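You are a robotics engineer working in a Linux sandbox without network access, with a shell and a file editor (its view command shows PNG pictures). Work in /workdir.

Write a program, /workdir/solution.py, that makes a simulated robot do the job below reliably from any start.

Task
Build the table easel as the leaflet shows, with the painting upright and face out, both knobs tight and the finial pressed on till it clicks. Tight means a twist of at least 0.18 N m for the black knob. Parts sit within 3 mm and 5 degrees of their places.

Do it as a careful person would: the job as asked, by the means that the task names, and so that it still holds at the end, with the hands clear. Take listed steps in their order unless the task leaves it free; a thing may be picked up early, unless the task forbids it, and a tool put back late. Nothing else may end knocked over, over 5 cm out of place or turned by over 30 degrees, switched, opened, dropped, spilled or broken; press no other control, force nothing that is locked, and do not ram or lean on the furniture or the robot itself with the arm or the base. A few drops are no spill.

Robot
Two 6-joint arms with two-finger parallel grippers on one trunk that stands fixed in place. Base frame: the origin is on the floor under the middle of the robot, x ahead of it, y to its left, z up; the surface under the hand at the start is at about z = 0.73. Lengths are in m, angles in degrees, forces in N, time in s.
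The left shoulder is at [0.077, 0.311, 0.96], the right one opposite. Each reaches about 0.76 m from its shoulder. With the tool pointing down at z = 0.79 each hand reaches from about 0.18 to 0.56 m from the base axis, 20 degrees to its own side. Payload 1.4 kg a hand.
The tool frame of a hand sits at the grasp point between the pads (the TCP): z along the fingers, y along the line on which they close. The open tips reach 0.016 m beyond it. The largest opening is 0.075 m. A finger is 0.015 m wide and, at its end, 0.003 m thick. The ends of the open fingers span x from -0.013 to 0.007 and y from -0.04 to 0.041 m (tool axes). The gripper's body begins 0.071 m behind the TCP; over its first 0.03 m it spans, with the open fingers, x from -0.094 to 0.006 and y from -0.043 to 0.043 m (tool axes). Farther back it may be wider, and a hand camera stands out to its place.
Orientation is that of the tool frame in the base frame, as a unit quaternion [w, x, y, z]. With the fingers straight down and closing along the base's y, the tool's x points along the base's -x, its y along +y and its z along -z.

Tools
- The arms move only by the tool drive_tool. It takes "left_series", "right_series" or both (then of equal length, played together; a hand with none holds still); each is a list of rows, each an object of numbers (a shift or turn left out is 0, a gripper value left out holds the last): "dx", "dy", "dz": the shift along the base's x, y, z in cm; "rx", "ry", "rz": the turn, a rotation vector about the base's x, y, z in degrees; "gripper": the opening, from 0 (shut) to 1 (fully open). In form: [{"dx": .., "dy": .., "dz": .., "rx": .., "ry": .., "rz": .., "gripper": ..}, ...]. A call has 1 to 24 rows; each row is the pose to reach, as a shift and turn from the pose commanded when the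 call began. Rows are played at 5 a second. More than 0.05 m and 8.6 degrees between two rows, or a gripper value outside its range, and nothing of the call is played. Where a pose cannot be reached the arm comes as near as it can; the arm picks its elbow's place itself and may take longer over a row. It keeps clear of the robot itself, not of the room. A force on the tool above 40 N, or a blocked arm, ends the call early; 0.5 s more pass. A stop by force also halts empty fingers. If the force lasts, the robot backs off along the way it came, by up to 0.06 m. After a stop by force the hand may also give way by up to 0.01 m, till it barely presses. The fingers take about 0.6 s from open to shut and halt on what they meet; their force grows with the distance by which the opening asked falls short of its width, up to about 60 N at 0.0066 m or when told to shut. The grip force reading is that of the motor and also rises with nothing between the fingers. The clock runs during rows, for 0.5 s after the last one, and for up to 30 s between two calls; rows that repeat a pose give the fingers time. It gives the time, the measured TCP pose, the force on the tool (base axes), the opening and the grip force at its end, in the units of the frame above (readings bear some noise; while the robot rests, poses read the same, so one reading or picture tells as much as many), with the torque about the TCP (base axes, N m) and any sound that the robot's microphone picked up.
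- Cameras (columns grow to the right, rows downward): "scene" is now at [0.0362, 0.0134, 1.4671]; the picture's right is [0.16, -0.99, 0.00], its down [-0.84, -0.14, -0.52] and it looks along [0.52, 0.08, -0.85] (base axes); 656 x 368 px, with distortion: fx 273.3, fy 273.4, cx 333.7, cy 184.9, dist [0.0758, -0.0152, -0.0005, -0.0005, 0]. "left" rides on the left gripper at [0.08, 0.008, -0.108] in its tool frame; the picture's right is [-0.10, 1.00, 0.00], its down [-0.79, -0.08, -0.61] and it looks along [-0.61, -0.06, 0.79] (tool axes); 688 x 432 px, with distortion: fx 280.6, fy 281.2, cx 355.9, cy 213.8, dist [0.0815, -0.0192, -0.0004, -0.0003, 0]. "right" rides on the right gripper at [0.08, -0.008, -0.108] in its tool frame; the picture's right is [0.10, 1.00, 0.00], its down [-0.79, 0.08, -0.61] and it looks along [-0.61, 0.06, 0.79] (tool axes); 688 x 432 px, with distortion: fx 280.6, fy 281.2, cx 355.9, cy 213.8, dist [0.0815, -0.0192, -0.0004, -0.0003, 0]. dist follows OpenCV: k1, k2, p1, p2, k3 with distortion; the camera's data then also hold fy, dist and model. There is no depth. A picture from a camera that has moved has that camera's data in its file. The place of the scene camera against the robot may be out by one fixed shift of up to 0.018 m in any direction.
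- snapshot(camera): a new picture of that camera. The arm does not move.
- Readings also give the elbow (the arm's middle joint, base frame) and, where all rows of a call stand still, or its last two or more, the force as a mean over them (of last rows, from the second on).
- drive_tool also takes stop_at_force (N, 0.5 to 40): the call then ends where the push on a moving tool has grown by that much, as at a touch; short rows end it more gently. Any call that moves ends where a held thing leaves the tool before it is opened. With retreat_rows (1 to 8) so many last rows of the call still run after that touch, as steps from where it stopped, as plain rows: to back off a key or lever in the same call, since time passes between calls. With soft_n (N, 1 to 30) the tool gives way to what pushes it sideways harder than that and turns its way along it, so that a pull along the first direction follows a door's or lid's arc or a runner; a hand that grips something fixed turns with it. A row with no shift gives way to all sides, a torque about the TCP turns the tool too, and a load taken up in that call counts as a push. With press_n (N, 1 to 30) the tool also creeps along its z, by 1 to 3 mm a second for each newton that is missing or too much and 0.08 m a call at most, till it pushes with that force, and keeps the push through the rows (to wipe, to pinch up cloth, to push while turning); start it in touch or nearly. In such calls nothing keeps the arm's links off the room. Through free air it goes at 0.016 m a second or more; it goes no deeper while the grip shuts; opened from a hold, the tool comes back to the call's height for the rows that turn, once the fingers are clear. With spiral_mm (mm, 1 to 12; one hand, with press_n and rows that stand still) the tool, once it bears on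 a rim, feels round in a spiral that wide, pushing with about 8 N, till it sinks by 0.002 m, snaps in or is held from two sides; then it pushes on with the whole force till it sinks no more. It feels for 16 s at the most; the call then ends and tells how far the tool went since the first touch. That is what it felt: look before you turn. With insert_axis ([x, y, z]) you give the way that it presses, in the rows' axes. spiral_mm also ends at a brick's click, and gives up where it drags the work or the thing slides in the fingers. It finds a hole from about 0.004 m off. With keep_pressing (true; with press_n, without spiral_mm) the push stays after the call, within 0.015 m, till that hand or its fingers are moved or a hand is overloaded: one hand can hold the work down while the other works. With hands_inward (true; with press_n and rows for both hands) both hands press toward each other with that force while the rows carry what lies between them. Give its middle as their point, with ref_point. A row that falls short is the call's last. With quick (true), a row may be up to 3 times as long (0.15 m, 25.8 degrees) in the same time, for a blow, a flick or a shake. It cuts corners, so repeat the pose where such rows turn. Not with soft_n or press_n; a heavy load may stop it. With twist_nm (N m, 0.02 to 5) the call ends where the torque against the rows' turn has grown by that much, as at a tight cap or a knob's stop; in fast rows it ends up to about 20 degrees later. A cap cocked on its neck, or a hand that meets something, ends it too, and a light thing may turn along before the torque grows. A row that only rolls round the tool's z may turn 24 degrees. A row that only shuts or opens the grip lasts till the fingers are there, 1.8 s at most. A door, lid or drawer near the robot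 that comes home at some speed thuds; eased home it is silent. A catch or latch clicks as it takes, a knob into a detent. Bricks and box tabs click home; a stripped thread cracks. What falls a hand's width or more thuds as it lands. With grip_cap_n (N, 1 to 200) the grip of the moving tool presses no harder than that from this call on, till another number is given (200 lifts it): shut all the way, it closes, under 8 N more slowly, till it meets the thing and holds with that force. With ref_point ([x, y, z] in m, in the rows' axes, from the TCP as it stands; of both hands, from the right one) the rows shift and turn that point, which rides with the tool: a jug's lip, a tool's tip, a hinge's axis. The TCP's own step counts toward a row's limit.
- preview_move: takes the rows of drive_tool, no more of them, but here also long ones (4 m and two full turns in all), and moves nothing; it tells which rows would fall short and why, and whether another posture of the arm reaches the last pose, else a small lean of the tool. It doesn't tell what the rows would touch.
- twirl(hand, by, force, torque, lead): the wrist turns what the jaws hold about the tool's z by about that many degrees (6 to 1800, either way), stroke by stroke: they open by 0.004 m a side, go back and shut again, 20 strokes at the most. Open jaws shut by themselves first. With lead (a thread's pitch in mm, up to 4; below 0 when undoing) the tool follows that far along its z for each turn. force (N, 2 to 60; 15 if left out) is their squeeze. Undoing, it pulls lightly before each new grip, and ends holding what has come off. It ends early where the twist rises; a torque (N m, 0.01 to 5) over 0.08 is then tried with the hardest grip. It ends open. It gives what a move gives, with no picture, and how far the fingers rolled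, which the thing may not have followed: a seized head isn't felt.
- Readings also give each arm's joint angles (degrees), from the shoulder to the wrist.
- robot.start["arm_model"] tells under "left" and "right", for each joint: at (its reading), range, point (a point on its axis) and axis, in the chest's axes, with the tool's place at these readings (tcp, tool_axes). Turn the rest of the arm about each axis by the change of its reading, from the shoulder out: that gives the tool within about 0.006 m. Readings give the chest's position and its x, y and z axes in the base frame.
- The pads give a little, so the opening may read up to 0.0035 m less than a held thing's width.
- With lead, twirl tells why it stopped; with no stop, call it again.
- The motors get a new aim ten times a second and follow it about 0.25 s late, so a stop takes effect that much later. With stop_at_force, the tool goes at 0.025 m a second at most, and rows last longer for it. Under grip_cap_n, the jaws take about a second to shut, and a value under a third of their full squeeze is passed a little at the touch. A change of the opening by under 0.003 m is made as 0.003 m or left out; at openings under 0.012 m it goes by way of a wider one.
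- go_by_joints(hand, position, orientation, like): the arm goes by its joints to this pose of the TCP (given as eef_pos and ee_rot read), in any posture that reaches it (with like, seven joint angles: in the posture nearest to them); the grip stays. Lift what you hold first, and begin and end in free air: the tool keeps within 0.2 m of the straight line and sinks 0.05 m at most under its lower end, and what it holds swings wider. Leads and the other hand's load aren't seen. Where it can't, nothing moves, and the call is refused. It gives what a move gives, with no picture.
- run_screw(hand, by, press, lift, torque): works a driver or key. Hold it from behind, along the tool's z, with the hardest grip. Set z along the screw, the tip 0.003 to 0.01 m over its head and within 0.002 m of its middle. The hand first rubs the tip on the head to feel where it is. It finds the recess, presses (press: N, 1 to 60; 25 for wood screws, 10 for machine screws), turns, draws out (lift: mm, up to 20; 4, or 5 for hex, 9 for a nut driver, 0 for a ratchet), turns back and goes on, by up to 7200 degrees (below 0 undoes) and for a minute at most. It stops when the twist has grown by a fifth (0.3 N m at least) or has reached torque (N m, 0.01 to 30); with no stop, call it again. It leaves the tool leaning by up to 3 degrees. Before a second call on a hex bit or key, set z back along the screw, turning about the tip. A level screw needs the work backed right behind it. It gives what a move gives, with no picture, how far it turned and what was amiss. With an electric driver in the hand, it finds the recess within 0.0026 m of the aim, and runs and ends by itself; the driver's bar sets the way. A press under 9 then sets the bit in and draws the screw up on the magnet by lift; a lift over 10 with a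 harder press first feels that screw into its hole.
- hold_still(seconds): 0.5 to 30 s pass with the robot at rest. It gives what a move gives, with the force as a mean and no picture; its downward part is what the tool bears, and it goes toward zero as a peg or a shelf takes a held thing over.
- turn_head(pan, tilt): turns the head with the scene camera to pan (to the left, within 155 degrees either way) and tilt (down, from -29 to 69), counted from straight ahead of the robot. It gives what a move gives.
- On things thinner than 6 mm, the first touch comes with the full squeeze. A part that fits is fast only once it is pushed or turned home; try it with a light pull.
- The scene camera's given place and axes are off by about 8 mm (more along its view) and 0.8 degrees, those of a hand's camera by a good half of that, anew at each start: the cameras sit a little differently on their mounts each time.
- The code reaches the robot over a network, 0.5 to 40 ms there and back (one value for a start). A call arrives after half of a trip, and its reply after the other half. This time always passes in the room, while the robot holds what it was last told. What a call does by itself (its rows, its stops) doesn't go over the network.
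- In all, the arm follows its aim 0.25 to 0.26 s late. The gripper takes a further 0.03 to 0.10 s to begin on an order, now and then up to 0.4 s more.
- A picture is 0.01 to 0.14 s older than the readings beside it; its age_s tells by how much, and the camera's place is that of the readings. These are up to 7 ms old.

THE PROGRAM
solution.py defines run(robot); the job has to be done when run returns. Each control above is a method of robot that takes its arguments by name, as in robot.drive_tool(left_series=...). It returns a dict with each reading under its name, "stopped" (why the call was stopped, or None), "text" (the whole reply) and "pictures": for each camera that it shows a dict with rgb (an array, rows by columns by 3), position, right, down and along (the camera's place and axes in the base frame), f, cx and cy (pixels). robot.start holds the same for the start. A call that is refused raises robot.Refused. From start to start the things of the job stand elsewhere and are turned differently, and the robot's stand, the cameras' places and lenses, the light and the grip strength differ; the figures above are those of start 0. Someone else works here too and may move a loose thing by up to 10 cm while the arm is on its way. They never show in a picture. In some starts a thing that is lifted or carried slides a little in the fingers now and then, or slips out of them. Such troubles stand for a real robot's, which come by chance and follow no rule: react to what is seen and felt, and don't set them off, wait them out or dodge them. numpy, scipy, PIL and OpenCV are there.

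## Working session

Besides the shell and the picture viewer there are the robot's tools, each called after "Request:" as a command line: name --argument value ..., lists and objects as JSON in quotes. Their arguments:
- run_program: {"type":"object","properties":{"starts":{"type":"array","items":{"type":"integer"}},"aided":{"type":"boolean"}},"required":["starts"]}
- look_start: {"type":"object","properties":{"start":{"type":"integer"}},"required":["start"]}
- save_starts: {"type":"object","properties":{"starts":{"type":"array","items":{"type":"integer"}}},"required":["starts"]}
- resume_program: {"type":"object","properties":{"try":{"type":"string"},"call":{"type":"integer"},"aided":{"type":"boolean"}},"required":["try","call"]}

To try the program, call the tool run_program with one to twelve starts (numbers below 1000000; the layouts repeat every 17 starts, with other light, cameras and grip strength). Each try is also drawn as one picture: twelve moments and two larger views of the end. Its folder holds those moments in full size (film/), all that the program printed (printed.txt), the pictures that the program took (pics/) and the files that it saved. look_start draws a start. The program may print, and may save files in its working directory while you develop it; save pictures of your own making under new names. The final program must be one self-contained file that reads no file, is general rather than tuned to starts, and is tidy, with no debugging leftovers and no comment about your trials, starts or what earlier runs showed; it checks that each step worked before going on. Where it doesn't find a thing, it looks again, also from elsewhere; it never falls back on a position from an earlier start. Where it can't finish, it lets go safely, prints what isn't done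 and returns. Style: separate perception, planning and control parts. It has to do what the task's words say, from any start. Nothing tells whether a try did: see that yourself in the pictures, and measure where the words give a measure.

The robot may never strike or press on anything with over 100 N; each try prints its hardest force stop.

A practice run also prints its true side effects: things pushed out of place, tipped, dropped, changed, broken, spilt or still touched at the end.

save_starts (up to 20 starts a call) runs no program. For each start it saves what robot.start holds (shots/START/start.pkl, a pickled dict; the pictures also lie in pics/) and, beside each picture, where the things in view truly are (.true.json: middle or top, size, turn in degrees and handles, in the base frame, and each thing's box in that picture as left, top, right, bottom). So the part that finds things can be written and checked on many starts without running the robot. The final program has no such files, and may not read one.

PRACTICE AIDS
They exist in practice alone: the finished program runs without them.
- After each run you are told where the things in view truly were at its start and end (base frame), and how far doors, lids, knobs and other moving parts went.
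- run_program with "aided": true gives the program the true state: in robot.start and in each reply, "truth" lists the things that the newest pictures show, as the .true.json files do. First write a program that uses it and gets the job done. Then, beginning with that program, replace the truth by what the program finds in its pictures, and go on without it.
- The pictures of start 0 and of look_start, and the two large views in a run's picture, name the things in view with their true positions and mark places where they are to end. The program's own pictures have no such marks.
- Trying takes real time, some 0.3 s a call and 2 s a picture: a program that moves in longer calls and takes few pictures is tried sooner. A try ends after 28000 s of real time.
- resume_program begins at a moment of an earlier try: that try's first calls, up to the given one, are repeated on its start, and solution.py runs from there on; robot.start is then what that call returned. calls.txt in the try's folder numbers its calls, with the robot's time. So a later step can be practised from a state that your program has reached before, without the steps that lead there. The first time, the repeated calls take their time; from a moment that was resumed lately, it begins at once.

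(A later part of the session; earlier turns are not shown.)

```bash
cd /workdir/dev; cat src/f1_world.py src/f2_view.py
```

```text
# ======================================================================
# Perception, part 3: the belief about arms, cameras and things (a Kalman filter)
# ======================================================================

CLEAR_LEAD = 1.5


def spread(shifts_mm, turns_deg):
    """A pose's covariance from standard deviations along and about its axes."""
    return np.diag(np.r_[np.broadcast_to(shifts_mm, 3) * MM, np.broadcast_to(turns_deg, 3) * DEG] ** 2)


def spread_at(T, reference, covariance):
    """A covariance that is given in the axes of `reference`, in those of T."""
    A = adjoint(inverse(T) @ reference)
    return A @ covariance @ A.T


def on_a_level(T, shift_mm, turn_deg, height_mm=0.0, tilt_deg=0.0):
    """The covariance of a pose that may be off mainly along the table."""
    return spread_at(T, pose(None, T[:3, 3]), spread((shift_mm, shift_mm, height_mm), (tilt_deg, tilt_deg, turn_deg)))


class Node:
    """Something with an uncertain pose, given in the axes of its parent (None: the room)."""

    surprises = spread(3, 0.3)

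    def __init__(self, slot, parent, local):
        self.slot, self.parent, self.local = slot, parent, local

    @property
    def pose(self):
        return self.local if self.parent is None else self.parent.pose @ self.local

    def slope(self, size):
        """Its step, in its own axes, per change of the filter's state: 6 x size."""
        G = np.zeros((6, size)) if self.parent is None else adjoint(inverse(self.local)) @ self.parent.slope(size)
        G[:, self.slot] += np.eye(6)
        return G

    def correct(self, change):
        self.local = self.local @ nudge(change[self.slot])


class Thing(Node):
    def __init__(self, slot, kind):
        super().__init__(slot, None, None)
        self.kind, self.shape = kind, kind.shape
        self.place, self.width, self.fast = None, 0.0, False
        self.leads = np.zeros(len(kind.ways_round) - 1)

    @property
    def other_ways(self):
        """The other ways round that it may still lie, as no picture has given the believed one a clear lead over them."""
        return self.kind.ways_round[1:][self.leads < CLEAR_LEAD]

    @property
    def known(self):
        return self.root.local is not None

    @property
    def holder(self):
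        return self.parent if isinstance(self.parent, Hand) else None

    @property
    def root(self):
        return self.parent.root if isinstance(self.parent, Thing) else self

    @property
    def middle(self):
        return apply(self.pose, self.shape.middle)

    def slipping(self, shift_mm, turn_deg):
        """The covariance of a slip in the fingers; round parts pivot between the pads more easily."""
        pivot = turn_deg * (2.2 if self.kind.is_round else 1)
        return spread_at(self.pose, self.holder.pose, spread(np.multiply((1, 0.2, 1), shift_mm), (turn_deg / 3, pivot, turn_deg / 3)))

    @property
    def surprises(self):
        """The covariance of a slip in the fingers, or of a nudge."""
        if self.holder:
            return self.slipping(4, 7)
        if self.place and self.place.hosts:
            return {"peg": spread((0.4, 0.4, 3.5), 0.5), "painting": spread((6, 1.5, 1), (3, 0.8, 1))}.get(self.kind.name, spread(1.5, 0.8))
        if self.kind.lies_flat:
            return on_a_level(self.pose, 4, 1.5)
        return on_a_level(self.pose, 4, min(25, 0.25 / self.shape.radius), 1, 2)


class Hand:
    """Where a hand truly is: its shoulder sits a little askew, and each joint is off its reading by a sum of five terms."""

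    # Rows: fixed offset, bend per N m, play on gravity's side, play on the side it came from, the rest.
    USUAL = DEG * np.array([[0, 0, 0, 0, 0, 0], [0, 0.04, 0.04, 0.35, 0.45, 0], [0, 0, 0, 0.13, 0.12, 0.04],
                            [-0.17, -0.09, -0.02, -0.04, -0.05, -0.06], [0, 0, 0, 0, 0, 0]])
    DOUBT = DEG * np.array([[0.5, 0.6, 0.6, 2.2, 2.0, 2.2], [0, 0.03, 0.05, 0.15, 0.3, 0.2], [0, 0, 0, 0.07, 0.1, 0.07],
                            [0.03, 0.04, 0.04, 0.04, 0.04, 0.04], [0.06, 0.06, 0.07, 0.08, 0.09, 0.09]])

    surprises = np.diag((DOUBT * np.array([[0.3], [0.3], [0.3], [0.0], [3.0]])).ravel() ** 2)

    def __init__(self, slot, name):
        self.slot, self.name = slot, name
        self.local = self.USUAL.copy()
        self.q, self.came_from, self.opening, self.load = None, np.zeros(6), FULL_OPENING, 0.0
        self.shoulder, self.camera, self.lens, self._cache = None, None, None, (None,)

    @property
    def askew(self):
        return self.shoulder.local @ inverse(SHOULDER[self.name])

    def terms(self, q, came_from=0.0):
        torques = gravity_torques(self.name, q, self.load)
        ones = np.ones_like(torques)
        return np.stack([ones, torques, np.tanh(torques / 0.04), came_from * ones, ones], -2)

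    def errors(self, q):
        return np.sum(self.terms(q) * self.local, -2)

    def frames_at(self, q):
        """The true poses of the links at these joint readings."""
        return self.askew @ link_frames(self.name, q + self.errors(q))

    def frames_for(self, T):
        """The poses of the links when the tool is at T."""
        return self.askew @ link_frames(self.name, joints_for(self.name, inverse(self.askew) @ T))

    def rough_joints(self, T):
        return joints_for(self.name, inverse(self.askew) @ T) - self.local[0]

    def joints_to_reach(self, T):
        """The joint readings at which the tool truly is at T."""
        near = self.rough_joints(T)
        return near + self.local[0] - self.errors(near)

    def _now(self):
        key = (self.q.tobytes(), self.came_from.tobytes(), self.local.tobytes(), self.shoulder.local.tobytes(), self.load)
        if key != self._cache[0]:
            terms = self.terms(self.q, self.came_from)
            true = self.q + np.sum(terms * self.local, 0)
            self._cache = key, self.askew @ link_frames(self.name, true), (jacobian(self.name, true)[:, None] * terms).reshape(6, -1)
        return self._cache

    @property
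    def frames(self):
        return self._now()[1]

    @property
    def pose(self):
        return self.frames[6]

    def slope(self, size):
        G = np.zeros((6, size))
        G[:, self.slot], G[:, self.shoulder.slot] = self._now()[2], adjoint(inverse(self.pose) @ self.shoulder.local)
        return G

    def correct(self, change):
        self.local = self.local + change[self.slot].reshape(5, 6)


class World:
    """All nodes, with one covariance over their errors."""

    def __init__(self):
        self.cov, self.nodes = np.zeros((0, 0)), []
        self.room, self.clutter = [(MOUNT, np.eye(4)), (TRUNK, np.eye(4))], None
        self.hands = {name: self._add(Hand, np.diag(Hand.DOUBT.ravel() ** 2), name) for name in HANDS}
        for name, hand in self.hands.items():
            hand.shoulder = self._add(Node, spread((8, 3, 3), (0.3, 0.6, 0.3)), None, SHOULDER[name] @ turn_y(-0.8 * DEG))
            hand.camera = self._add(Node, spread((3, 3, 5.5), 0.35), hand, CAMERA_MOUNT[name])
        self.head, self.lens = (self._add(Node, np.zeros((6, 6)), None, np.eye(4)) for _ in range(2))
        self.things = [self._add(Thing, np.zeros((6, 6)), kind)
                       for name, kind in KINDS.items() for _ in range(HOW_MANY[name])]
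        self.origin = self._add(Node, np.zeros((6, 6)), None, np.eye(4))

    def _add(self, node_type, covariance, *arguments):
        size = len(self.cov)
        self.cov = block_diag(self.cov, covariance)
        self.nodes.append(node_type(slice(size, len(self.cov)), *arguments))
        return self.nodes[-1]

    def all(self, name):
        return [thing for thing in self.things if thing.kind.name == name]

    def one(self, name):
        return self.all(name)[0]

    def other(self, hand):
        return self.hands[OTHER[hand.name]]

    def at(self, step):
        return next((thing for thing in self.things if thing.place is step), None)

    def misplacement(self, step):
        """The shift of a step's part, in its own axes, from where it belongs on its hosts."""
        thing, places = self.at(step), [self.at(host).pose @ inverse(host.place) @ step.place for host in step.hosts]
        return (thing.middle - np.mean([apply(T, thing.shape.middle) for T in places], 0)) @ thing.pose[:3, :3]

    def held_by(self, hand):
        return next((thing for thing in self.things if thing.parent is hand), None)

    def values(self):
        return [node.local for node in self.nodes]

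    def restore(self, values):
        for node, local in zip(self.nodes, values):
            node.local = local

    def correct(self, change):
        for node in self.nodes:
            if node.local is not None:
                node.correct(change)

    def put(self, node, T, covariance, parent=None, tied_to=None):
        """Sets a node's pose anew. With `tied_to`, it also shares that node's present error."""
        node.parent, node.local = parent, T if parent is None else inverse(parent.pose) @ T
        G = np.zeros((6, len(self.cov)))
        if tied_to is not None:
            G = self.slope(tied_to, None, T) - (0 if parent is None else self.slope(parent, None, T))
        shared = G @ self.cov
        self.cov[node.slot, :], self.cov[:, node.slot] = shared, shared.T
        self.cov[node.slot, node.slot] = shared @ G.T + covariance

    def relabel(self, thing, motion):
        """Describes a thing by one of its look-alike poses."""
        thing.local, A = thing.local @ motion, adjoint(inverse(motion))
        self.cov[thing.slot, :] = A @ self.cov[thing.slot, :]
        self.cov[:, thing.slot] = self.cov[:, thing.slot] @ A.T

    def forget(self, thing):
        self.put(thing, None, np.zeros((6, 6)))
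        thing.leads[:] = 0

    def loosen(self, node, covariance):
        self.cov[node.slot, node.slot] += covariance

    def slope(self, node, seen_from, T=None):
        """The step of a node against another (or the room), in the axes of T, per change of the state."""
        back = inverse(node.pose if T is None else T)
        G = adjoint(back @ node.pose) @ node.slope(len(self.cov))
        return G if seen_from is None else G - adjoint(back @ seen_from.pose) @ seen_from.slope(len(self.cov))

    def doubt(self, node, seen_from, T=None):
        G = self.slope(node, seen_from, T)
        return G @ self.cov @ G.T

    def assume(self, node, T, covariance, axes):
        """Takes in that a node is at T along and about some of T's axes."""
        G, miss = self.slope(node, None, T)[axes], -step_between(T, node.pose)[axes]
        gain = self.cov @ G.T @ np.linalg.inv(G @ self.cov @ G.T + covariance[np.ix_(axes, axes)])
        self.correct(gain @ miss)
        self.cov = self.cov - gain @ G @ self.cov

    def arm_moved(self, hand, q, came_from):
        """Takes in new joint readings; what was known of the last term fades with the way gone."""
        if hand.q is not None:
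            way = np.abs(q - hand.q)
            kept = np.exp(-0.15 * np.minimum(way / DEG, 1) - np.linalg.norm(way) / (40 * DEG))
            rest = np.arange(hand.slot.stop - 6, hand.slot.stop)
            hand.local = np.r_[hand.local[:4], hand.local[4:] * kept]
            self.cov[rest, :] *= kept[:, None]
            self.cov[:, rest] *= kept
            self.cov[rest, rest] += (1 - kept ** 2) * Hand.DOUBT[4] ** 2
        hand.q, hand.came_from = q, came_from


# ======================================================================
# Perception, part 4: matching the belief to a picture
# ======================================================================

@dataclass(eq=False)
class Fit:
    """A match of some nodes to a picture, not yet taken into the covariance."""
    values: list
    change: np.ndarray
    slope: np.ndarray
    information: np.ndarray
    surprise: float
    edge_share: dict
    colour_share: dict
    amount: dict
    edges: Samples

    def holds(self, node, strict=False):
        """Whether the picture shows the node there. Clear edges make up for colours lost in glare."""
        amount, merit = (9, 0.6) if strict else (5, 0.52)
        glares = self.amount[node] > 12 and self.edge_share[node] > 0.78
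        return self.amount[node] >= amount and self.merit(node) > merit and (glares or self.colour_share[node] > 0.35)

    def merit(self, node):
        return 0.65 * self.edge_share[node] + 0.35 * self.colour_share[node]

    @property
    def worth(self):
        return sum(math.sqrt(amount) * (self.merit(node) - 0.3) for node, amount in self.amount.items()) - 0.02 * self.surprise

    def lead_over(self, rival):
        """How strongly the picture speaks for this fit against another, by the edges that they do not share."""
        return self.edges.support[unshared(self.edges, rival.edges)].sum() - rival.edges.support[unshared(rival.edges, self.edges)].sum()


def unshared(edges, others):
    """Which samples of some edges have no like among those of others."""
    mine, theirs = (np.c_[each.pixel, 8 * each.normal * each.normal[:, :1]] for each in (edges, others))
    return cKDTree(theirs).query(mine)[0] > 3


class View:
    """A picture together with the camera that took it."""

    def __init__(self, world, picture, camera):
        self.world, self.picture, self.camera = world, picture, camera
        self.random = np.random.default_rng(0)
        self.aim()

    def aim(self, shake=spread(0.1, 0.02)):
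        self.world.put(self.world.lens, self.camera.pose, shake, self.camera)

    @property
    def pose(self):
        return self.world.lens.pose

    def scene(self):
        """The nodes, and their (shape, pose in the camera's axes) pairs."""
        back = inverse(self.pose)
        items = [(thing, thing.shape, thing.pose) for thing in self.world.things if thing.known]
        for hand in self.world.hands.values():
            items += [(hand, shape, T) for shape, T in arm_shapes(hand.frames, hand.opening)
                      if shape is not CAMERA_SHAPE or hand.camera is not self.camera]
        return [node for node, _, _ in items], [(shape, back @ T) for _, shape, T in items]

    def render(self, nodes, spacing=4.0):
        """The visible edge and skin samples of the nodes, with `owner` counting in `nodes`."""
        owners, placed = self.scene()
        wanted = [i for i, node in enumerate(owners) if node in nodes and placed[i][0].trust.any()]
        wanted = [i for i in wanted if isinstance(owners[i], Thing) or placed[i][0] in FINGER_SHAPES.values()]
        edges = visible_edges(self.picture, placed, wanted, self.pose[2, :3], spacing)
        skin = visible_skin(self.picture, placed, wanted, edges)
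        to_node = np.array([inverse(node.pose) @ self.pose for node in nodes])
        for samples in (edges, skin):
            samples.owner = np.array([nodes.index(owners[i]) for i in samples.owner], int)
            samples.local = transform_each(to_node[samples.owner], samples.point)
        return edges, skin

    def follow(self, samples, nodes):
        """Moves the samples' pixels to the present belief; gives their change per step of their node (n x 2 x 6)."""
        back = inverse(self.pose)
        T = np.array([back @ node.pose for node in nodes])[samples.owner]
        samples.point = transform_each(T, samples.local)
        samples.pixel = self.picture.project(samples.point)
        by_shift = self.picture.pixel_slopes(samples.point) @ T[:, :3, :3]
        return np.concatenate([by_shift, np.cross(samples.local[:, None], by_shift)], 2)

    def slopes(self, nodes):
        return np.array([self.world.slope(node, self.world.lens) for node in nodes])

    @staticmethod
    def edge_weights(edges):
        """Many samples on one edge tell little more than a few."""
        _, which, count = np.unique(edges.line, return_inverse=True, return_counts=True)
        return edges.trust / np.sqrt(1 + count[which] / 5)

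    def edge_noise(self, edges):
        """The variance of a found edge, in pixels, from the picture and from the model."""
        return 0.3 ** 2 + (0.3 * MM * self.picture.focal[0] / edges.point[:, 2]) ** 2

    def promise(self, nodes):
        """The covariance that a good match of the nodes would leave."""
        edges, _ = self.render(nodes)
        if len(edges) < 5:
            return self.world.cov
        rows = np.einsum("ni,nij->nj", edges.normal, self.follow(edges, nodes))
        weight = (edges.owner == np.arange(len(nodes))[:, None]) * self.edge_weights(edges)
        weight = 0.6 * weight ** 2 / self.edge_noise(edges) * (weight.sum(1, keepdims=True) > 6.5)
        information = block_diag(*((rows.T * weight[:, None]) @ rows))
        return self.narrowed(self.slopes(nodes).reshape(len(information), -1), information)

    def narrowed(self, slope, information):
        shared = self.world.cov @ slope.T
        gain = np.linalg.solve(np.eye(len(slope)) + information @ slope @ shared, information)
        covariance = self.world.cov - shared @ gain @ shared.T
        return (covariance + covariance.T) / 2

    def guesses(self, nodes, edges, skin, count=3):
        """Changes of the state, within its doubt, that bring the nodes onto their likeness in the picture."""
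        weight = np.r_[self.edge_weights(edges), np.zeros(len(skin))]
        for k in range(len(nodes)):
            mine = np.flatnonzero(skin.owner == k)
            weight[len(edges) + mine] = 0.6 * weight[:len(edges)][edges.owner == k].sum() / max(len(mine), 8)
        layer = np.r_[direction_of(edges.normal), DIRECTIONS + skin.colour]
        samples = Samples(**{key: np.concatenate([getattr(edges, key), getattr(skin, key)]) for key in ("local", "owner")})
        use = self.random.permutation(len(samples))[:320]
        samples, layer, weight = samples.pick(use), layer[use], (weight[use] / weight[use].sum()).astype(np.float32)
        variances, axes = np.linalg.eigh(self.world.cov)
        root = axes * np.sqrt(np.maximum(variances, 0))
        moves = self.follow(samples, nodes) @ (self.slopes(nodes) @ root)[samples.owner]
        _, sizes, modes = np.linalg.svd((moves * np.sqrt(weight)[:, None, None]).reshape(-1, len(root)), full_matrices=False)
        sizes = sizes[:max(1, min(7, np.sum(sizes > 0.6)))]
        if sizes[0] < 0.8:
            return [np.zeros(len(root))]
        modes = modes[:len(sizes)].T
        moves = (moves @ modes).reshape(-1, len(sizes)).T.astype(np.float32)
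        slacks = [s for s in (8, 4, 2, 1) if s == 1 or np.prod(np.maximum(2.5 * sizes / s, 1)) > 25]
        best, width = np.zeros((1, len(sizes))), np.full(len(sizes), 1.3)
        for slack in [slacks[0]] + slacks + [1, 0]:
            tries = np.r_[best, best[self.random.integers(len(best), size=1500)] + width * self.random.normal(size=(1500, len(sizes)))]
            pixels = samples.pixel.astype(np.float32) + (tries.astype(np.float32) @ moves).reshape(len(tries), -1, 2)
            score = self.picture.evidence_at(self.picture.index_of(pixels), layer, slack) @ weight - 0.003 * np.sum(tries ** 2, 1)
            best = tries[distinct(tries * sizes, score, max(slack, 1) * 0.8, 14 if slack > 1 else 6)]
            width = np.minimum(max(slack, 1) * 0.6 / sizes, 0.8)
        apart = distinct(best * sizes, -np.arange(len(best)), 2.5, count)
        return list(best[apart] @ (root @ modes).T)

    def settle(self, nodes, change, scales):
        """Starts from a change of the state and draws the nodes' edges onto those of the picture."""
        world, before = self.world, self.world.values()
        world.correct(change)
        edges, skin = self.render(nodes)
        weight = self.edge_weights(edges) ** 2
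        member = (edges.owner == np.arange(len(nodes))[:, None]).astype(float)
        for scale in scales:
            rows = np.einsum("ni,nij->nj", edges.normal, self.follow(edges, nodes))
            miss, quality = nearest_edges(self.picture, edges, scale)
            w = member * weight * quality / self.edge_noise(edges) / (1 + (miss / (0.7 * scale)) ** 2) ** 2 / max(1, scale / 1.5) ** 2
            information = block_diag(*((rows.T * w[:, None]) @ rows))
            slope = self.slopes(nodes).reshape(6 * len(nodes), -1)
            shared = world.cov @ slope.T
            pull = np.linalg.solve(np.eye(len(slope)) + information @ slope @ shared,
                                   ((w * miss) @ rows).ravel() + information @ slope @ change)
            world.correct(shared @ pull - change)
            change = shared @ pull
        self.follow(edges, nodes)
        self.follow(skin, nodes)
        miss, quality = nearest_edges(self.picture, edges, 1.0)
        weight = member * self.edge_weights(edges)
        close = quality * np.exp(-0.5 * miss ** 2 / (0.8 ** 2 + (0.4 * MM * self.picture.focal[0] / edges.point[:, 2]) ** 2))
        edges.support, coloured = self.edge_weights(edges) * (close - 0.45), self.picture.colour_agreement(skin)
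        fit = Fit(world.values(), change, slope, information, float(pull @ slope @ change),
                  dict(zip(nodes, weight @ close / (weight.sum(1) + 1e-9))),
                  {node: (coloured[skin.owner == k].sum() + 0.6) / (np.sum(skin.owner == k) + 1) for k, node in enumerate(nodes)},
                  dict(zip(nodes, weight.sum(1))), edges)
        world.restore(before)
        return fit

    def best_fit(self, nodes):
        edges, skin = self.render(nodes)
        if len(edges) < 5:
            return None
        scales = (3, 2, 1.5, 1) if len(nodes) > 1 else (2, 1.5, 1, 1)
        return max((self.settle(nodes, guess, scales) for guess in self.guesses(nodes, edges, skin)), key=lambda fit: fit.worth)

    def accept(self, fit):
        self.world.restore(fit.values)
        self.world.cov = self.narrowed(fit.slope, fit.information)

    def own_blur(self, thing):
        """By how many pixels the thing's own doubt, apart from the camera's, may move it."""
        own = np.sqrt(np.diag(self.world.cov[thing.slot, thing.slot]))
        distance = np.linalg.norm(thing.middle - self.pose[:3, 3])
        return (own[:3].max() + own[3:].max() * thing.shape.radius / 2) * self.picture.focal[0] / distance

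    def block_own_hand(self):
        """Keeps the camera's own fingers from passing for anything else."""
        owners, placed = self.scene()
        own = [pair for node, pair in zip(owners, placed) if node is self.camera.parent]
        self.picture.block(own[:3])

    def match_fingers(self):
        fit = self.best_fit([self.camera.parent])
        if fit and fit.edge_share[self.camera.parent] > 0.5:
            self.accept(fit)

    def amounts(self, things):
        """How much of each thing is in view."""
        edges = self.render(things)[0] if things else None
        return dict(zip(things, np.bincount(edges.owner, self.edge_weights(edges), len(things)))) if things else {}

    def match(self, things, strict=False):
        """Updates the belief from these things. Gives the merit of each one in view: 0 if it is not as believed."""
        amount = self.amounts(things)
        things = sorted((thing for thing in things if amount[thing] >= 5), key=amount.get, reverse=True)
        found = dict.fromkeys(things, 0.0)
        fit = self.best_fit(things) if len(things) > 1 else None
        sure = [thing for thing in things if fit and fit.holds(thing, strict)]
        sure = [thing for thing in sure if self.own_blur(thing) < 2.5] or sure[:1]
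        if sure:
            self.accept(fit if sure == things else self.settle(sure, fit.change, (1.5, 1)))
            found.update({thing: fit.merit(thing) for thing in sure})
        for thing in things:
            if not found[thing]:
                fit = self.best_fit([thing])
                if fit and fit.holds(thing, strict):
                    found[thing] = fit.merit(thing)
                    self.accept(fit)
                elif not fit or fit.amount[thing] < 5:
                    del found[thing]
        return found

    def match_loosely(self, merits, loose, least=0.0):
        """Tries to beat the merits of some things, with more doubt about some nodes. That doubt only stays if it helps."""
        values, covariance, amount = self.world.values(), self.world.cov.copy(), self.amounts(list(merits))
        for node in loose:
            self.world.loosen(node, node.surprises)
        found = self.match(list(merits), strict=True)
        if any(found.values()):
            found.update(self.match([thing for thing in found if not found[thing]]))
        if sum(amount[thing] * (found.get(thing, 0.0) - max(merits[thing], least) - 0.05) for thing in merits) > 0:
            return found
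        self.world.restore(values)
        self.world.cov = covariance
        return merits

    def fits_at(self, thing, motions, covariance):
        """The best fit of a thing after each of some motions in its own axes, give or take a covariance; None if little is in view."""
        world, fits = self.world, []
        values, before = world.values(), world.cov
        for motion in motions:
            world.cov = before.copy()
            world.relabel(thing, motion)
            world.loosen(thing, covariance)
            fit = self.best_fit([thing])
            fits.append(fit if fit and fit.amount[thing] >= 9 else None)
            world.restore(values)
        world.cov = before
        return fits

    def merits_at(self, thing, motions, covariance):
        return np.array([fit.merit(thing) if fit else 0.0 for fit in self.fits_at(thing, motions, covariance)])

    def landscape_leads(self, painting):
        """The leads of the painting as believed over its other ways: the field is far less blue than the sky, and the back is plain."""
        skin, ways = self.render([painting])[1], painting.kind.ways_round
        skin = skin.pick(np.abs(skin.local[:, 1]) > 7.5 * MM)
        _, green, blue = np.log(self.picture.rgb.reshape(-1, 3)[self.picture.index_of(skin.pixel)] + 8.0).T
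        low, high = ((green - blue)[side * (skin.local[:, 2] - 55 * MM) > 20 * MM] for side in (-1, 1))
        if min(len(low), len(high)) < 5:
            return 0.0
        shown = np.clip((np.median(low) - np.median(high)) / 0.6, -1, 1)
        misses = np.abs(shown - (ways[:, 1, 1] * skin.local[0, 1] < 0) * ways[:, 2, 2]) - 0.01 * ways[:, 2, 2]
        return 2 * CLEAR_LEAD * (misses[1:] - misses[0])

    def edge_leads(self, thing, covariance):
        own, *rivals = self.fits_at(thing, thing.kind.ways_round, covariance)
        leads = np.array([own.lead_over(rival) if own and rival else 0.0 for rival in rivals])
        return leads * [bool(winner and winner.holds(thing)) for winner in np.where(leads > 0, own, rivals)]

    def telling(self, thing):
        """How much is in view that tells a thing from its other ways round."""
        local, own, amounts = thing.local, self.render([thing])[0], []
        for way in thing.other_ways:
            thing.local = local @ way
            rival = self.render([thing])[0]
            amounts.append(sum(self.edge_weights(a)[unshared(a, b)].sum() for a, b in ((own, rival), (rival, own)) if len(a) and len(b)))
        thing.local = local
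        return np.mean(np.sqrt(amounts)) ** 2

    def turn_right_way_round(self, thing):
        """Tells whether the picture shows a thing another way round than believed, and if so mends the belief."""
        size = np.ptp(thing.shape.skin, axis=0)
        turns = np.minimum(7 * MM / np.maximum(np.roll(size, 1), np.roll(size, 2)) / DEG, 8)
        doubt = spread_at(np.eye(4), shift(*thing.shape.heart), spread(2, turns))
        leads = self.landscape_leads(thing) if thing.kind.name == "painting" else self.edge_leads(thing, doubt)
        note("  leads", thing.kind.name, np.round(leads, 1)) if np.any(leads) else None  # DEV
        thing.leads = np.where(np.abs(leads) > np.abs(thing.leads), leads, thing.leads)
        if thing.leads.min() > -CLEAR_LEAD:
            return False
        self.world.relabel(thing, thing.kind.ways_round[1 + thing.leads.argmin()])
        self.world.loosen(thing, doubt)
        self.match([thing])
        thing.leads[:] = 0
        return True

    def check(self, things):
        """Like match, but allows for a thing that was nudged and for a camera that is not quite where it is believed."""
        self.block_own_hand()
        found = self.match([thing for thing in things if thing.known])
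        amount = self.amounts([thing for thing in found if thing.holder is not self.camera.parent])
        missed = sorted((thing for thing in amount if not found[thing]), key=amount.get, reverse=True)
        if 2 * sum(amount[thing] for thing in missed) > sum(amount.values()):
            found.update(self.match_loosely({thing: found[thing] for thing in amount}, [self.camera.parent, missed[0].root]))
        for thing in sorted(found, key=lambda thing: -thing.shape.radius):
            if not found[thing]:
                found.update(self.match([thing]))
            if found[thing] < (0.8 if thing.holder else 0.6):
                group = {each: found[each] for each in found if thing in (each, each.parent)}
                found.update(self.match_loosely(group, [thing], 0.0 if thing.parent or thing.kind.lies_flat else 0.65))
        return found


def distinct(points, score, gap, count, among=None):
    """The indices of the best points that lie at least `gap` apart."""
    order, chosen = np.argsort(-score)[:among or 60 * count], []
    while len(order) and len(chosen) < count:
        chosen.append(order[0])
        order = order[np.linalg.norm(points[order] - points[order[0]], axis=1) > gap]
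    return chosen
```

```bash
cd /workdir/dev; cat src/g_finder.py; cat devtail.py r5.py
```

```text
# ======================================================================
# Perception, part 5: finding parts in several pictures at once
# ======================================================================

WORK_AREA = np.array([[0.14, -0.8], [0.8, 0.76]])
FARTHEST_PART = 0.72


def in_work_area(points):
    return np.all((points[..., :2] > WORK_AREA[0]) & (points[..., :2] < (FARTHEST_PART, WORK_AREA[1, 1])), axis=-1)


@functools.cache
def probes_of(shape, most):
    """So many points along a shape's edges, and half as many on its skin."""
    run = shape.end - shape.start
    length = np.cumsum(np.linalg.norm(run, axis=1) * shape.trust)
    edge = np.searchsorted(length, (np.arange(most) + 0.5) / most * length[-1])
    point = shape.start[edge] + run[edge] * (np.arange(most) * 0.618 % 1)[:, None]
    edges = Samples(point=point, run=unit(run[edge]) * length[-1] / most, face_a=shape.face_a[edge], face_b=shape.face_b[edge])
    area = np.cumsum(shape.skin_area * (shape.skin_colour >= 0))
    spot = np.searchsorted(area, (np.arange(most // 2) + 0.5) / (most // 2) * area[-1])
    skin = Samples(point=shape.skin[spot], normal=shape.skin_normal[spot])
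    for samples in (edges, skin):
        samples.__dict__ = {key: values.T.astype(np.float32) for key, values in samples.__dict__.items()}
    edges.sharp, skin.colour = shape.sharp[edge], shape.skin_colour[spot]
    return edges, skin


class Shot:
    """A picture that is kept for searching, with its camera's pose against a thing that lies still."""

    def __init__(self, view, anchor):
        self.picture, self.anchor, self.local = view.picture, anchor, inverse(anchor.pose) @ view.pose
        self.from_afar = view.camera is view.world.head
        arms = [pair for node, pair in zip(*view.scene()) if isinstance(node, Hand)]
        self.unseen = grown(self.picture.silhouette(arms), 4) | grown(self.cover([(MOUNT, np.eye(4))]), 2)
        self.unseen[[0, -1]] = self.unseen[:, [0, -1]] = True
        self.open = ~self.unseen

    @property
    def pose(self):
        return self.anchor.pose @ self.local

    def cover(self, placed, colours=None):
        back = inverse(self.pose)
        return self.picture.silhouette([(shape, back @ T) for shape, T in placed], colours)

    def claim(self, things, sought):
        """Leaves open the pixels that show none of these things, or a flat one in another colour than the sought shape's."""
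        flat, others = ([(thing.shape, thing.pose) for thing in things if thing.kind.lies_flat == is_flat] for is_flat in (True, False))
        self.open = ~self.unseen & ~grown(self.cover(others) | self.cover(flat, [COLOURS[k] for k in sought.colours]), 1)

    def spots(self, shape, count, random):
        """Rays through open pixels of a shape's colours, mostly from patches that are not much larger than it."""
        colour = self.picture.colour_maps[shape.colours].max(0) / np.float32(255)
        size = round(4 * shape.radius * self.picture.focal[0] / (1.3 * (self.pose[2, 3] - TABLE_Z)))
        chance = np.cumsum((colour > 0.6) * self.open * (1.05 - cv2.blur(colour, (size, size))) ** 3, dtype=float)
        row, column = np.divmod(np.searchsorted(chance, random.random(count) * chance[-1]), self.picture.width)
        return self.picture.rays(np.c_[column, row]) @ self.pose[:3, :3].T

    def likeness(self, shape, poses, slack, most):
        """For each pose, how much of the shape is in view, and how well (0 to 1) it agrees with the picture."""
        picture, (edges, skin), T = self.picture, probes_of(shape, most), inverse(self.pose) @ poses
        middle = T[:, :3] @ np.r_[shape.middle, 1]
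        some = np.flatnonzero((middle[:, 2] > 0.05) & picture.inside(picture.project(middle), -30))
        R, t = T[some, :3, :3].astype(np.float32), T[some, :3, 3:].astype(np.float32)
        eye = -np.sum(R * t, 1)

        def placed(samples):
            point = R @ samples.point + t
            index = picture.index_of(picture.project(point.transpose(0, 2, 1)))
            return point, index, self.open.take(index)

        def facing(samples, normal):
            return eye @ normal - np.sum(samples.point * normal, 0)

        point, index, seen = placed(edges)
        a, b, run = facing(edges, edges.face_a) > 0, facing(edges, edges.face_b) > 0, R @ edges.run
        depth = np.maximum(point[:, 2], 0.02)
        du, dv = ((run[:, k] - point[:, k] * run[:, 2] / depth) / depth for k in (0, 1))
        length = np.hypot(du, dv) * (seen & ((a != b) | (a & edges.sharp))) * np.float32(picture.focal[0] / 4)
        layer = np.rint(np.arctan2(-du, dv) * np.float32(DIRECTIONS / math.pi)).astype(np.int32) % DIRECTIONS
        edge_share = np.sum(length * picture.evidence_at(index, layer, slack), 1) / (length.sum(1) + 0.5)
        _, index, seen = placed(skin)
        area = np.maximum(facing(skin, skin.normal), 0) * seen
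        colour_share = np.sum(area * picture.evidence_at(index, DIRECTIONS + skin.colour, slack // 2), 1) / (area.sum(1) + 0.1)
        amount, merit = np.zeros((2, len(poses)))
        amount[some], merit[some] = length.sum(1), 0.55 * edge_share + 0.45 * colour_share
        return amount, merit


class Ground:
    """The height of the table and of the flat things on it."""

    CELL = 1.5 * MM

    def __init__(self, things):
        self.heights = np.full(self.cells(WORK_AREA[1])[::-1] + 1, TABLE_Z, np.float32)
        pieces = [apply(thing.pose, solid.corners) for thing in things for solid in thing.shape.solids]
        for corners in sorted(pieces, key=lambda corners: corners[:, 2].max()):
            cv2.fillConvexPoly(self.heights, cv2.convexHull(self.cells(corners)), corners[:, 2].max())
        self.heights = cv2.erode(self.heights, np.ones((3, 3)))

    def cells(self, points):
        return np.rint((np.clip(points[..., :2], *WORK_AREA) - WORK_AREA[0]) / self.CELL).astype(np.int32)

    def gaps(self, shape, poses):
        """How far the shape is above the ground at each pose."""
        points = np.r_[shape.corners, probes_of(shape, 240)[0].point.T] @ poses[:, :3, :3].transpose(0, 2, 1) + poses[:, None, :3, 3]
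        cells = self.cells(points)
        return np.min(points[..., 2] - self.heights[cells[..., 1], cells[..., 0]], 1)


@dataclass(eq=False)
class Sighting:
    kind: Kind
    pose: np.ndarray
    merit: float
    close_views: int

    @property
    def middle(self):
        return apply(self.pose, self.kind.shape.middle)


class Search:
    """Breeds guesses at where a part lies. Each is a row: its heart, its heading, two tilts, and on which side it rests."""

    # Per round: the slack in pixels, the step in pixels, how many guesses breed, and how many points are probed.
    ROUNDS = ((4, 8, 50, 90), (4, 5, 40, 90), (4, 4, 24, 150), (2, 2.5, 16, 150), (2, 2, 12, 240),
              (0, 1.2, 8, 240), (0, 0.8, 5, 360), (0, 0.5, 4, 360))

    def __init__(self, kind, shots, ground, random):
        self.kind, self.shape, self.shots, self.ground, self.random = kind, kind.shape, shots, ground, random
        self.rests = np.array(kind.rests)
        self.heart = self.shape.heart
        self.heights = self.rests[:, 2] @ np.r_[self.heart, 1]
        self.extents = np.array([np.ptp(apply(rest, self.shape.corners), axis=0) / 2 for rest in kind.rests])
        self.pixel = min(1.25 * (shot.pose[2, 3] - TABLE_Z) / shot.picture.focal[0] for shot in shots)

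    def poses(self, guesses):
        turns = (Rotation.from_rotvec(guesses[:, 3:4] * Z) * Rotation.from_rotvec(guesses[:, 4:7] * (1, 1, 0))).as_matrix()
        T = self.rests[guesses[:, 6].astype(int)]
        T[:, :3, :3] = turns @ T[:, :3, :3]
        T[:, :3, 3] = guesses[:, :3] - T[:, :3, :3] @ self.heart
        return T

    def any_rest(self, count):
        return self.random.integers(len(self.rests), size=count) * (self.random.random(count) < 0.7)

    def first_guesses(self, shot, count):
        """Each puts some point of the part, resting in some way, onto a pixel of its colour."""
        rays = shot.spots(self.shape, count, self.random)
        guesses = np.zeros((count, 7))
        guesses[:, 3], guesses[:, 6] = self.random.uniform(0, 2 * math.pi, count), self.any_rest(count)
        guesses[:, 2] = TABLE_Z + self.heights[guesses[:, 6].astype(int)]
        guesses[:, 2] += self.random.choice((0, 6 * MM, 14 * MM), count) * (not self.kind.lies_flat)
        skin = self.shape.skin[self.shape.skin_colour >= 0]
        spot = transform_each(self.poses(guesses), self.random.choice(skin, count))
        hit = shot.pose[:3, 3] + rays * (spot[:, 2:] - shot.pose[2, 3]) / np.minimum(rays[:, 2:], -0.05)
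        guesses[:, :2] = hit[:, :2] - spot[:, :2]
        return guesses[in_work_area(guesses)]

    def guess_at(self, T):
        rest = np.argmax(self.rests[:, 2, :3] @ T[2, :3])
        return np.r_[apply(T, self.heart), heading(T @ inverse(self.rests[rest])), 0, 0, rest]

    def offspring(self, parents, step, count):
        random, children = self.random, parents[np.arange(count) % len(parents)]
        x, y, z = self.extents[children[:, 6].astype(int)].T
        change = step * random.standard_t(3, (count, 6)) * (random.random((count, 6)) < 0.6)
        change[:, :3] *= np.c_[np.maximum(x / y / 4, 1), np.maximum(y / x / 4, 1), np.full(count, 0.5)]
        change[:, 3:] = np.clip(change[:, 3:] / np.c_[np.hypot(x, y), np.hypot(y, z), np.hypot(x, z)], -0.6, 0.6)
        along = (change[:, 0] + 1j * change[:, 1]) * np.exp(1j * children[:, 3])
        change[:, 0], change[:, 1] = along.real, along.imag
        children[:, :6] += change * ((1, 1, 0, 1, 0, 0) if self.kind.lies_flat else 1)
        children[:, 4:6] = np.clip(children[:, 4:6], -0.7, 0.7) * (random.random((count, 1)) < 0.75)
        turned = np.flatnonzero(random.random(count) < 0.12)
        children[turned, 3] += random.choice((0, 1, 2, 2, 2, 3), len(turned)) * math.pi / 2
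        children[turned[::2], 6] = self.any_rest(len(turned[::2]))
        if not self.kind.lies_flat:
            dropped = np.flatnonzero(random.random(count) < 0.5)
            children[dropped, 2] -= self.ground.gaps(self.shape, self.poses(children[dropped]))
        return np.r_[parents, children[in_work_area(children)]]

    def judge(self, guesses, slack, most):
        """Each guess's score, and its amount and merit in each shot. Level parts that touch the ground are the likeliest."""
        poses = self.poses(guesses)
        amount, merit = np.transpose([shot.likeness(self.shape, poses, slack, most) for shot in self.shots], (1, 0, 2))
        oddness = 0.02 * np.minimum(np.hypot(guesses[:, 4], guesses[:, 5]) / (6 * DEG), 1) + 0.04 * (guesses[:, 6] > 0)
        if slack < 4 and not self.kind.lies_flat:
            oddness += np.interp(self.ground.gaps(self.shape, poses), (-8 * MM, 0, 8 * MM), (0.1, 0, 0.06))
        return np.sum(np.sqrt(amount) * (merit - oddness - 0.3 - 0.03 * slack), 0), amount, merit

    def rivals(self, guesses, score):
        """The best guesses at places that lie well apart."""
        return distinct(guesses[:, :3], score, 15 * MM + 0.25 * self.shape.radius, 4, len(score))

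    def run(self, hints=()):
        """The likeliest poses, best first."""
        count = 4000 if self.shape.radius < 40 * MM else 9000
        guesses = np.concatenate([self.first_guesses(shot, count // len(self.shots)) for shot in self.shots]
                                 + [self.offspring(self.guess_at(T)[None], 2 * self.pixel, 100) for T in hints])
        if not len(guesses):
            return []
        score = self.judge(guesses, 4, 48)[0]
        for slack, step, breeders, most in self.ROUNDS:
            apart = 1.5 * max(step, 2) * self.pixel
            ends = self.poses(guesses)[:, :3, 2 if self.kind.is_round else 0] * self.shape.radius / 2
            parents = guesses[distinct(np.c_[guesses[:, :3], ends, guesses[:, 6]], score, apart, breeders) + self.rivals(guesses, score)]
            guesses = self.offspring(parents, step * self.pixel, 900)
            score, amount, merit = self.judge(guesses, slack, most)
        close = (amount > 6) & (merit > 0.4) & ~np.array([[shot.from_afar] for shot in self.shots])
        merit = np.sum(amount * merit, 0) / (amount.sum(0) + 1)
        best = self.rivals(guesses, score)
        return [Sighting(self.kind, T, merit[k], close[:, k].sum()) for k, T in zip(best, self.poses(guesses[best]))]


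class Finder:
    """Gathers shots, and puts the things that it finds in them into the belief."""

    def __init__(self, world):
        self.world, self.shots, self.random = world, [], np.random.default_rng(0)
        self.overdue = set()

    def keep(self, view, found=()):
        """Keeps a view, in which some things were found as believed."""
        anchors = [thing for thing in found if found[thing] and thing.kind.lies_flat]
        self.shots.append(Shot(view, min(anchors, default=self.world.origin,
                                         key=lambda thing: np.trace(self.world.doubt(thing, self.world.lens)))))

    def sightings(self, kind):
        known, board = [thing for thing in self.world.things if thing.known], self.world.one("board")
        for shot in self.shots:
            shot.claim(known, kind.shape)
        seats = [board.pose @ seat for seat in SEATS.get(kind.name, ()) if board.known]
        return Search(kind, self.shots, Ground([thing for thing in known if thing.kind.lies_flat]), self.random).run(seats)

    def find_flat(self, thing):
        best = next(iter(self.sightings(thing.kind)), None)
        note("  find", thing.kind.name, best and (best.pose[:2, 3].round(3).tolist(), round(heading(best.pose) / DEG), round(float(best.merit), 2)))  # DEV
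        if best and best.merit > 0.45:
            self.world.put(thing, best.pose, on_a_level(best.pose, 20, 2, 0.3, 0.05))

    def find_easel(self, view):
        """Tries the base, with all that is built on it, wherever there seems to be a base."""
        base, best = self.world.one("base"), (0.0, None)
        easel = [thing for thing in self.world.things if thing.root is base and thing.shape.radius > 60 * MM]
        for sighting, quarters in itertools.product(self.sightings(base.kind), range(4)):
            T = sighting.pose @ turn_z(quarters * 90 * DEG)
            self.world.put(base, T, on_a_level(T, 8, 4, 3, 0.3), None, view.camera)
            fit = view.best_fit(easel)
            if fit and fit.holds(base):
                best = max(best, (fit.worth, fit.values[self.world.nodes.index(base)]), key=lambda pair: pair[0])
        self.world.forget(base)
        note("  find easel", best[1] is not None and (best[1][:2, 3].round(3).tolist(), round(heading(best[1]) / DEG), round(float(best[0]), 2)))  # DEV
        if best[1] is not None:
            T = shift(*best[1][:2, 3], TABLE_Z) @ turn_z(heading(best[1]))
            self.world.put(base, T, on_a_level(T, 20, 2, 0.3, 0.05))

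    def find_boards(self):
        """Finds the tray and the board, which face the robot. They look alike, but the tray bears beech parts."""
        boards, shot = [self.world.one("tray"), self.world.one("board")], self.shots[-1]
        for thing in boards[::-1]:
            self.find_flat(thing)
        poses = [thing.pose @ turn_z(-90 * DEG * round(heading(thing.pose) / (90 * DEG) + 1)) for thing in boards if thing.known]
        poses.sort(key=lambda T: -shot.picture.colour_maps[COLOURS.index("beech")][shot.cover([(boards[0].shape, T)])].mean())
        for k, thing in enumerate(boards):
            self.world.forget(thing)
            if len(poses) == 2:
                self.world.put(thing, poses[k], on_a_level(poses[k], 20, 2, 0.3, 0.05))

    def find_flat_things(self, view):
        """Starts afresh with a view from afar, and finds in it the base and the boards if they are missing."""
        base, lost = self.world.one("base"), [thing for thing in self.world.things if thing.kind.lies_flat and not thing.known]
        view.match([thing for thing in self.world.things if thing.known and thing.shape.radius > 60 * MM])
        self.shots = [Shot(view, self.world.origin)]
        if base in lost:
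            self.find_easel(view)
        if set(lost) - {base}:
            self.find_boards()
        new = [thing for thing in lost if thing.known]
        if new:
            view.accept(view.settle(new, np.zeros(len(self.world.cov)), (3, 2, 1.5, 1)))
        self.shots = []
        self.keep(view, view.match([thing for thing in self.world.things if thing.known and thing.kind.lies_flat]))

    def accept(self, thing, T):
        anchor = min((shot.anchor for shot in self.shots), key=lambda node: np.linalg.norm(node.pose[:3, 3] - T[:3, 3]))
        tilt = min(4, 0.07 / thing.shape.radius)
        self.world.put(thing, T, on_a_level(T, 1.2, 1.5 * tilt, 1.0, tilt), None, anchor)

    def has_room(self, sighting):
        """Whether a sighted part would lie clear of the parts that are known."""
        parts = Space([(thing.shape, thing.pose) for thing in self.world.things if thing.known and not thing.kind.lies_flat])
        return parts.clearance(place_balls(sighting.pose, sighting.kind.balls), table=False) > -5 * MM

    def rank(self, sighting):
        """Which of two sightings at one place to believe. A small part fits onto a piece of a large one, but not the other way."""
        return sighting.merit + 0.08 * math.log(sighting.kind.shape.radius) + 0.08 * (sighting.kind in self.overdue)

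    def start_over(self):
        """Forgets all loose parts, since one of them may have been taken for a missing one."""
        self.overdue = {thing.kind for thing in self.world.things if not thing.known}
        for thing in self.world.things:
            if not (thing.parent or thing.kind.lies_flat):
                self.world.forget(thing)

    @property
    def sought(self):
        """The missing loose parts. The rail waits till the ledge is known, whose top looks much like it."""
        return [thing for thing in self.world.things if not (thing.known or thing.place or thing.kind.lies_flat)
                and (thing.kind.name != "rail" or self.world.one("ledge").known)]

    def find_parts(self, least, ease):
        """Finds the missing parts that the shots show with some merit (less for large ones). Gives places where the others may be."""
        while True:
            missing = self.sought
            sightings = [sighting for kind in dict.fromkeys(thing.kind for thing in missing)
                         for sighting in self.sightings(kind) if self.has_room(sighting)]
            sightings.sort(key=self.rank, reverse=True)
            note("  find", *["%s %d,%d %.2f/%d;" % (s.kind.name, *s.middle[:2] * 1e3, s.merit, s.close_views) for s in sightings if s.merit > 0.5])  # DEV
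            clear = [sighting for sighting in sightings if sighting.close_views >= 2
                     and sighting.merit > least - ease * math.log(sighting.kind.shape.radius / (12 * MM))]
            if not clear:
                return [max((s for s in sightings if s.kind is kind), key=lambda s: s.merit).middle
                        for kind in dict.fromkeys(s.kind for s in sightings if s.merit > 0.45)]
            for sighting in clear:
                thing = next((thing for thing in missing if thing.kind is sighting.kind and not thing.known), None)
                if thing and sighting.merit > clear[0].merit - 0.09 and self.has_room(sighting):
                    self.accept(thing, sighting.pose)


# ======================================================================
# Perception, part 6: what else stands about
# ======================================================================

class Clutter:
    """Whatever is no part of the job, as columns that stand on a grid."""

    CELL, LOW, TALL, GIVE = 0.008, 0.15, 0.55, 0.006
    XS, YS, ZS = np.arange(0.0, 0.95, CELL), np.arange(-0.9, 0.9, CELL), np.arange(CELL / 2, TALL + 0.05, CELL)

    def __init__(self, heights):
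        self.heights = heights
        self.distance = (distance_transform_edt(self.ZS > heights[..., None]) * self.CELL + self.GIVE - self.CELL / 2).astype(np.float32)

    def gaps(self, x, y, z):
        cells = [np.clip((value - axis[0]) / self.CELL + 0.5, 0, len(axis) - 1).astype(np.int32)
                 for value, axis in ((x, self.XS), (y, self.YS), (z - TABLE_Z, self.ZS))]
        return self.distance[tuple(cells)]

    def raised(self):
        """The same, with room for low things anywhere."""
        return Clutter(np.maximum(self.heights, self.LOW))

    @classmethod
    def limits(cls, right_edge=-0.62):
        """What stands on the table within reach is low; the leaflets and walls beyond may be tall."""
        return np.where((cls.XS[:, None] < 0.68) & (cls.YS < 0.62) & (cls.YS > right_edge), cls.LOW, cls.TALL)

    @classmethod
    def seen_in(cls, shots, things, earlier=None):
        """Cuts away all that any shot sees through, to a table top or a board; from an earlier map, if there is one."""
        cells = np.stack(np.meshgrid(cls.XS, cls.YS, cls.ZS[::2] + TABLE_Z, indexing="ij"), -1).astype(np.float32)
        cut, strange = np.zeros((2,) + cells.shape[:3], bool)
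        placed = [(thing.shape, thing.pose) for thing in things if thing.known]
        for shot in shots:
            picture, boards = shot.picture, shot.cover(placed, ["birch"])
            colour = dict(zip(COLOURS, picture.colour_maps > 150))
            top = (colour["green top"] | truly_blue(picture.rgb, colour["blue top"])) & ~shot.cover(placed)
            bare = ~grown(~(top | colour["birch"] & boards), 1) & ~shot.unseen
            back = inverse(shot.pose).astype(np.float32)
            points = cells @ back[:3, :3].T + back[:3, 3]
            index = picture.index_of(picture.project(points))
            cut |= bare.take(index) & (points[..., 2] > 0.02)
            strange |= ~(grown(bare | shot.cover(placed), 3) | shot.unseen).take(index) & (points[..., 2] > 0.02)
        limits = earlier.heights if earlier else cls.limits(cls.YS[np.argmax(cut[:, :, 0].sum(0) > 8)] - 2 * cls.CELL)
        strange[limits > (0 if earlier else cls.LOW)] = True
        heights = np.minimum(np.cumprod(strange & ~cut, 2).sum(2) * 2 * cls.CELL, limits)
        feet = np.concatenate([cells[:, :, 0], np.full(heights.shape + (1,), 6 * MM)], -1)
        heights[Space(placed).clearance(feet[..., None, :], table=False) < 0] = 0
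        return cls(cv2.morphologyEx(heights, cv2.MORPH_OPEN, np.ones((3, 3))))
import pickle, base64, zlib, time, traceback
np.set_printoptions(precision=2, suppress=True, linewidth=200)
TRACE = []
CLOCK = [0.0]
LOG = [None]
def note(*a): print("%6.1f" % CLOCK[0], *a, flush=True, file=LOG[0])
def six(d): return "[%.1f %.1f %.1f|%.1f %.1f %.1f]" % (*(d[:3] * 1e3), *(d[3:] / DEG))
def dump(w):
    idx = lambda n: None if n is None else w.nodes.index(n)
    return dict(cov=w.cov.copy(), local=[None if n.local is None else n.local.copy() for n in w.nodes], parent=[idx(getattr(n, "parent", None)) for n in w.nodes],
                things=[(None if t.place is None else STEPS.index(t.place), t.width) for t in w.things],
                hands={k: (h.q, h.came_from, h.opening, h.load, dict(h.lens.__dict__)) for k, h in w.hands.items()},
                fast=[t.fast for t in w.things], clutter=getattr(getattr(w, "clutter", None), "heights", None))
def load(w, d):
    n = len(d["cov"]); w.cov = np.zeros_like(w.cov); w.cov[:n, :n] = d["cov"]
    for n, l, p in zip(w.nodes, d["local"], d["parent"]):
        n.local = l
        if not isinstance(n, Hand): n.parent = None if p is None else w.nodes[p]
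    for t, (p, wd) in zip(w.things, d["things"]): t.place, t.width = None if p is None else STEPS[p], wd
    for k, h in w.hands.items():
        h.q, h.came_from, h.opening, h.load, L = d["hands"][k]; h.lens = Lens.__new__(Lens); h.lens.__dict__.update(L)
    for t, f in zip(w.things, d.get("fast", ())): t.fast = f
    if d.get("clutter") is not None: w.clutter = Clutter(d["clutter"])
    return w
def tell_truth(count, truth):
    base = [t for t in truth if t["name"] == "easel base"]
    if base:
        B = inverse(shift(*base[0]["centre"][:2], TABLE_Z) @ turn_z(base[0]["yaw"] * DEG) @ EASEL)
        near = [(t["name"].split()[-1], (apply(B, t["centre"]) * 1e3).round().astype(int).tolist()) for t in truth if t["name"] in ("stop peg", "landscape painting")]
        near = sorted(n for n in near if np.abs(n[1][:2]).max() < 90 and abs(n[1][1]) < 25)
        key = np.r_[np.array(base[0]["centre"][:2]) * 1e3, [v for n in near for v in n[1]]]
        if len(key) != len(TOLD[0]) or np.abs(key - TOLD[0]).max() > 1.5:
            TOLD[0] = key; note("  TRUE #%d" % count, base[0]["centre"][:2], base[0]["yaw"], *near)
TOLD = [np.zeros(0)]
class Proxy:
    def __init__(s, r):
        LOG[0] = open("log.txt", "w"); s._r = r; s.start = r.start; s.Refused = r.Refused; s.count = 0; s.truth = r.start.get("truth")
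        if RESUME: s.start = dict(r.hold_still(seconds=0.5), pictures={k: r.snapshot(camera=k)["pictures"][k] for k in ("left", "right")})
    def __getattr__(s, k):
        def f(*a, **kw):
            r = getattr(s._r, k)(*a, **kw); s.count += 1; CLOCK[0] = r.get("clock", CLOCK[0])
            if r.get("truth"): s.truth = r["truth"]; TRACE.append(("truth", s.count, r["truth"])); tell_truth(s.count, r["truth"])
            snd = [l for l in r.get("text", "").split("\n") if "sound" in l.lower() or "heard" in l.lower() or "click" in l.lower() or "thud" in l.lower()]
            if snd: note("  SOUND", snd)
            return r
        return f
def checkpoint(rig, tag, **more):
    pickle.dump(dict(world=dump(rig.world), aim={h.name: a for h, a in rig.aim.items()}, trim={h.name: a for h, a in rig.trim.items()}, count=rig.robot.count, **more), open("cp%04d.pkl" % rig.robot.count, "wb"))
    note("CHECKPOINT", rig.robot.count, tag)
def resume(rig):
    d = pickle.loads(zlib.decompress(base64.b64decode(RESUME))); load(rig.world, d["world"]); rig.robot.count = d["count"] + 3
    for k, h in rig.world.hands.items(): rig.aim[h], rig.trim[h] = d["aim"][k], d["trim"][k]
    return d
def save_trace():
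    for t in TRACE:
        if t[0] == "look": t[2]["cov"] = t[2]["cov"].astype(np.float64)
        if t[0] == "move": t[7].pop("pictures", None); t[7].pop("truth", None)
    pickle.dump(TRACE, open("trace.pkl", "wb"))
DEPTH = [0]
def _logged(name, describe):
    plain = getattr(World, name)
    def f(w, *a, **k):
        if not DEPTH[0] and getattr(w, "logged", False) and a[0] is not w.lens and "match_loosely" not in [x.name for x in traceback.extract_stack(limit=3)]: TRACE.append(("op", name, w.nodes.index(a[0])) + describe(w, *a, **k))
        DEPTH[0] += 1
        try: return plain(w, *a, **k)
        finally: DEPTH[0] -= 1
    setattr(World, name, f)
_ix = lambda w, n: None if n is None else w.nodes.index(n)
_logged("put", lambda w, n, T, c, parent=None, tied_to=None: (T if T is None or tied_to is None else inverse(tied_to.pose) @ T, c, _ix(w, parent), _ix(w, tied_to)))
_logged("loosen", lambda w, n, c: (c,))
_logged("relabel", lambda w, n, m: (m,))
_logged("arm_moved", lambda w, n, q, c: (q, c))
UPTO = 99
def run(robot):
    try:
        job=Job(Proxy(robot));job.world.logged=True
        if RESUME:
            job.site=resume(job.rig).get('site');job.scouting.surveyed=True
            job.done={st for st in STEPS if job.world.at(st) and (st.kind.name not in('knob','finial') or job.is_home(st))}
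        job.run();checkpoint(job.rig,'end')
        for st in STEPS[1:]:
            t=job.world.at(st)
            if t: note('FINAL',st.name,six(step_between(job.base.pose@EASEL@st.place,t.pose)),job.world.misplacement(st)*1e3)
    except Exception: traceback.print_exc(file=__import__('sys').stdout)
    save_trace()
```

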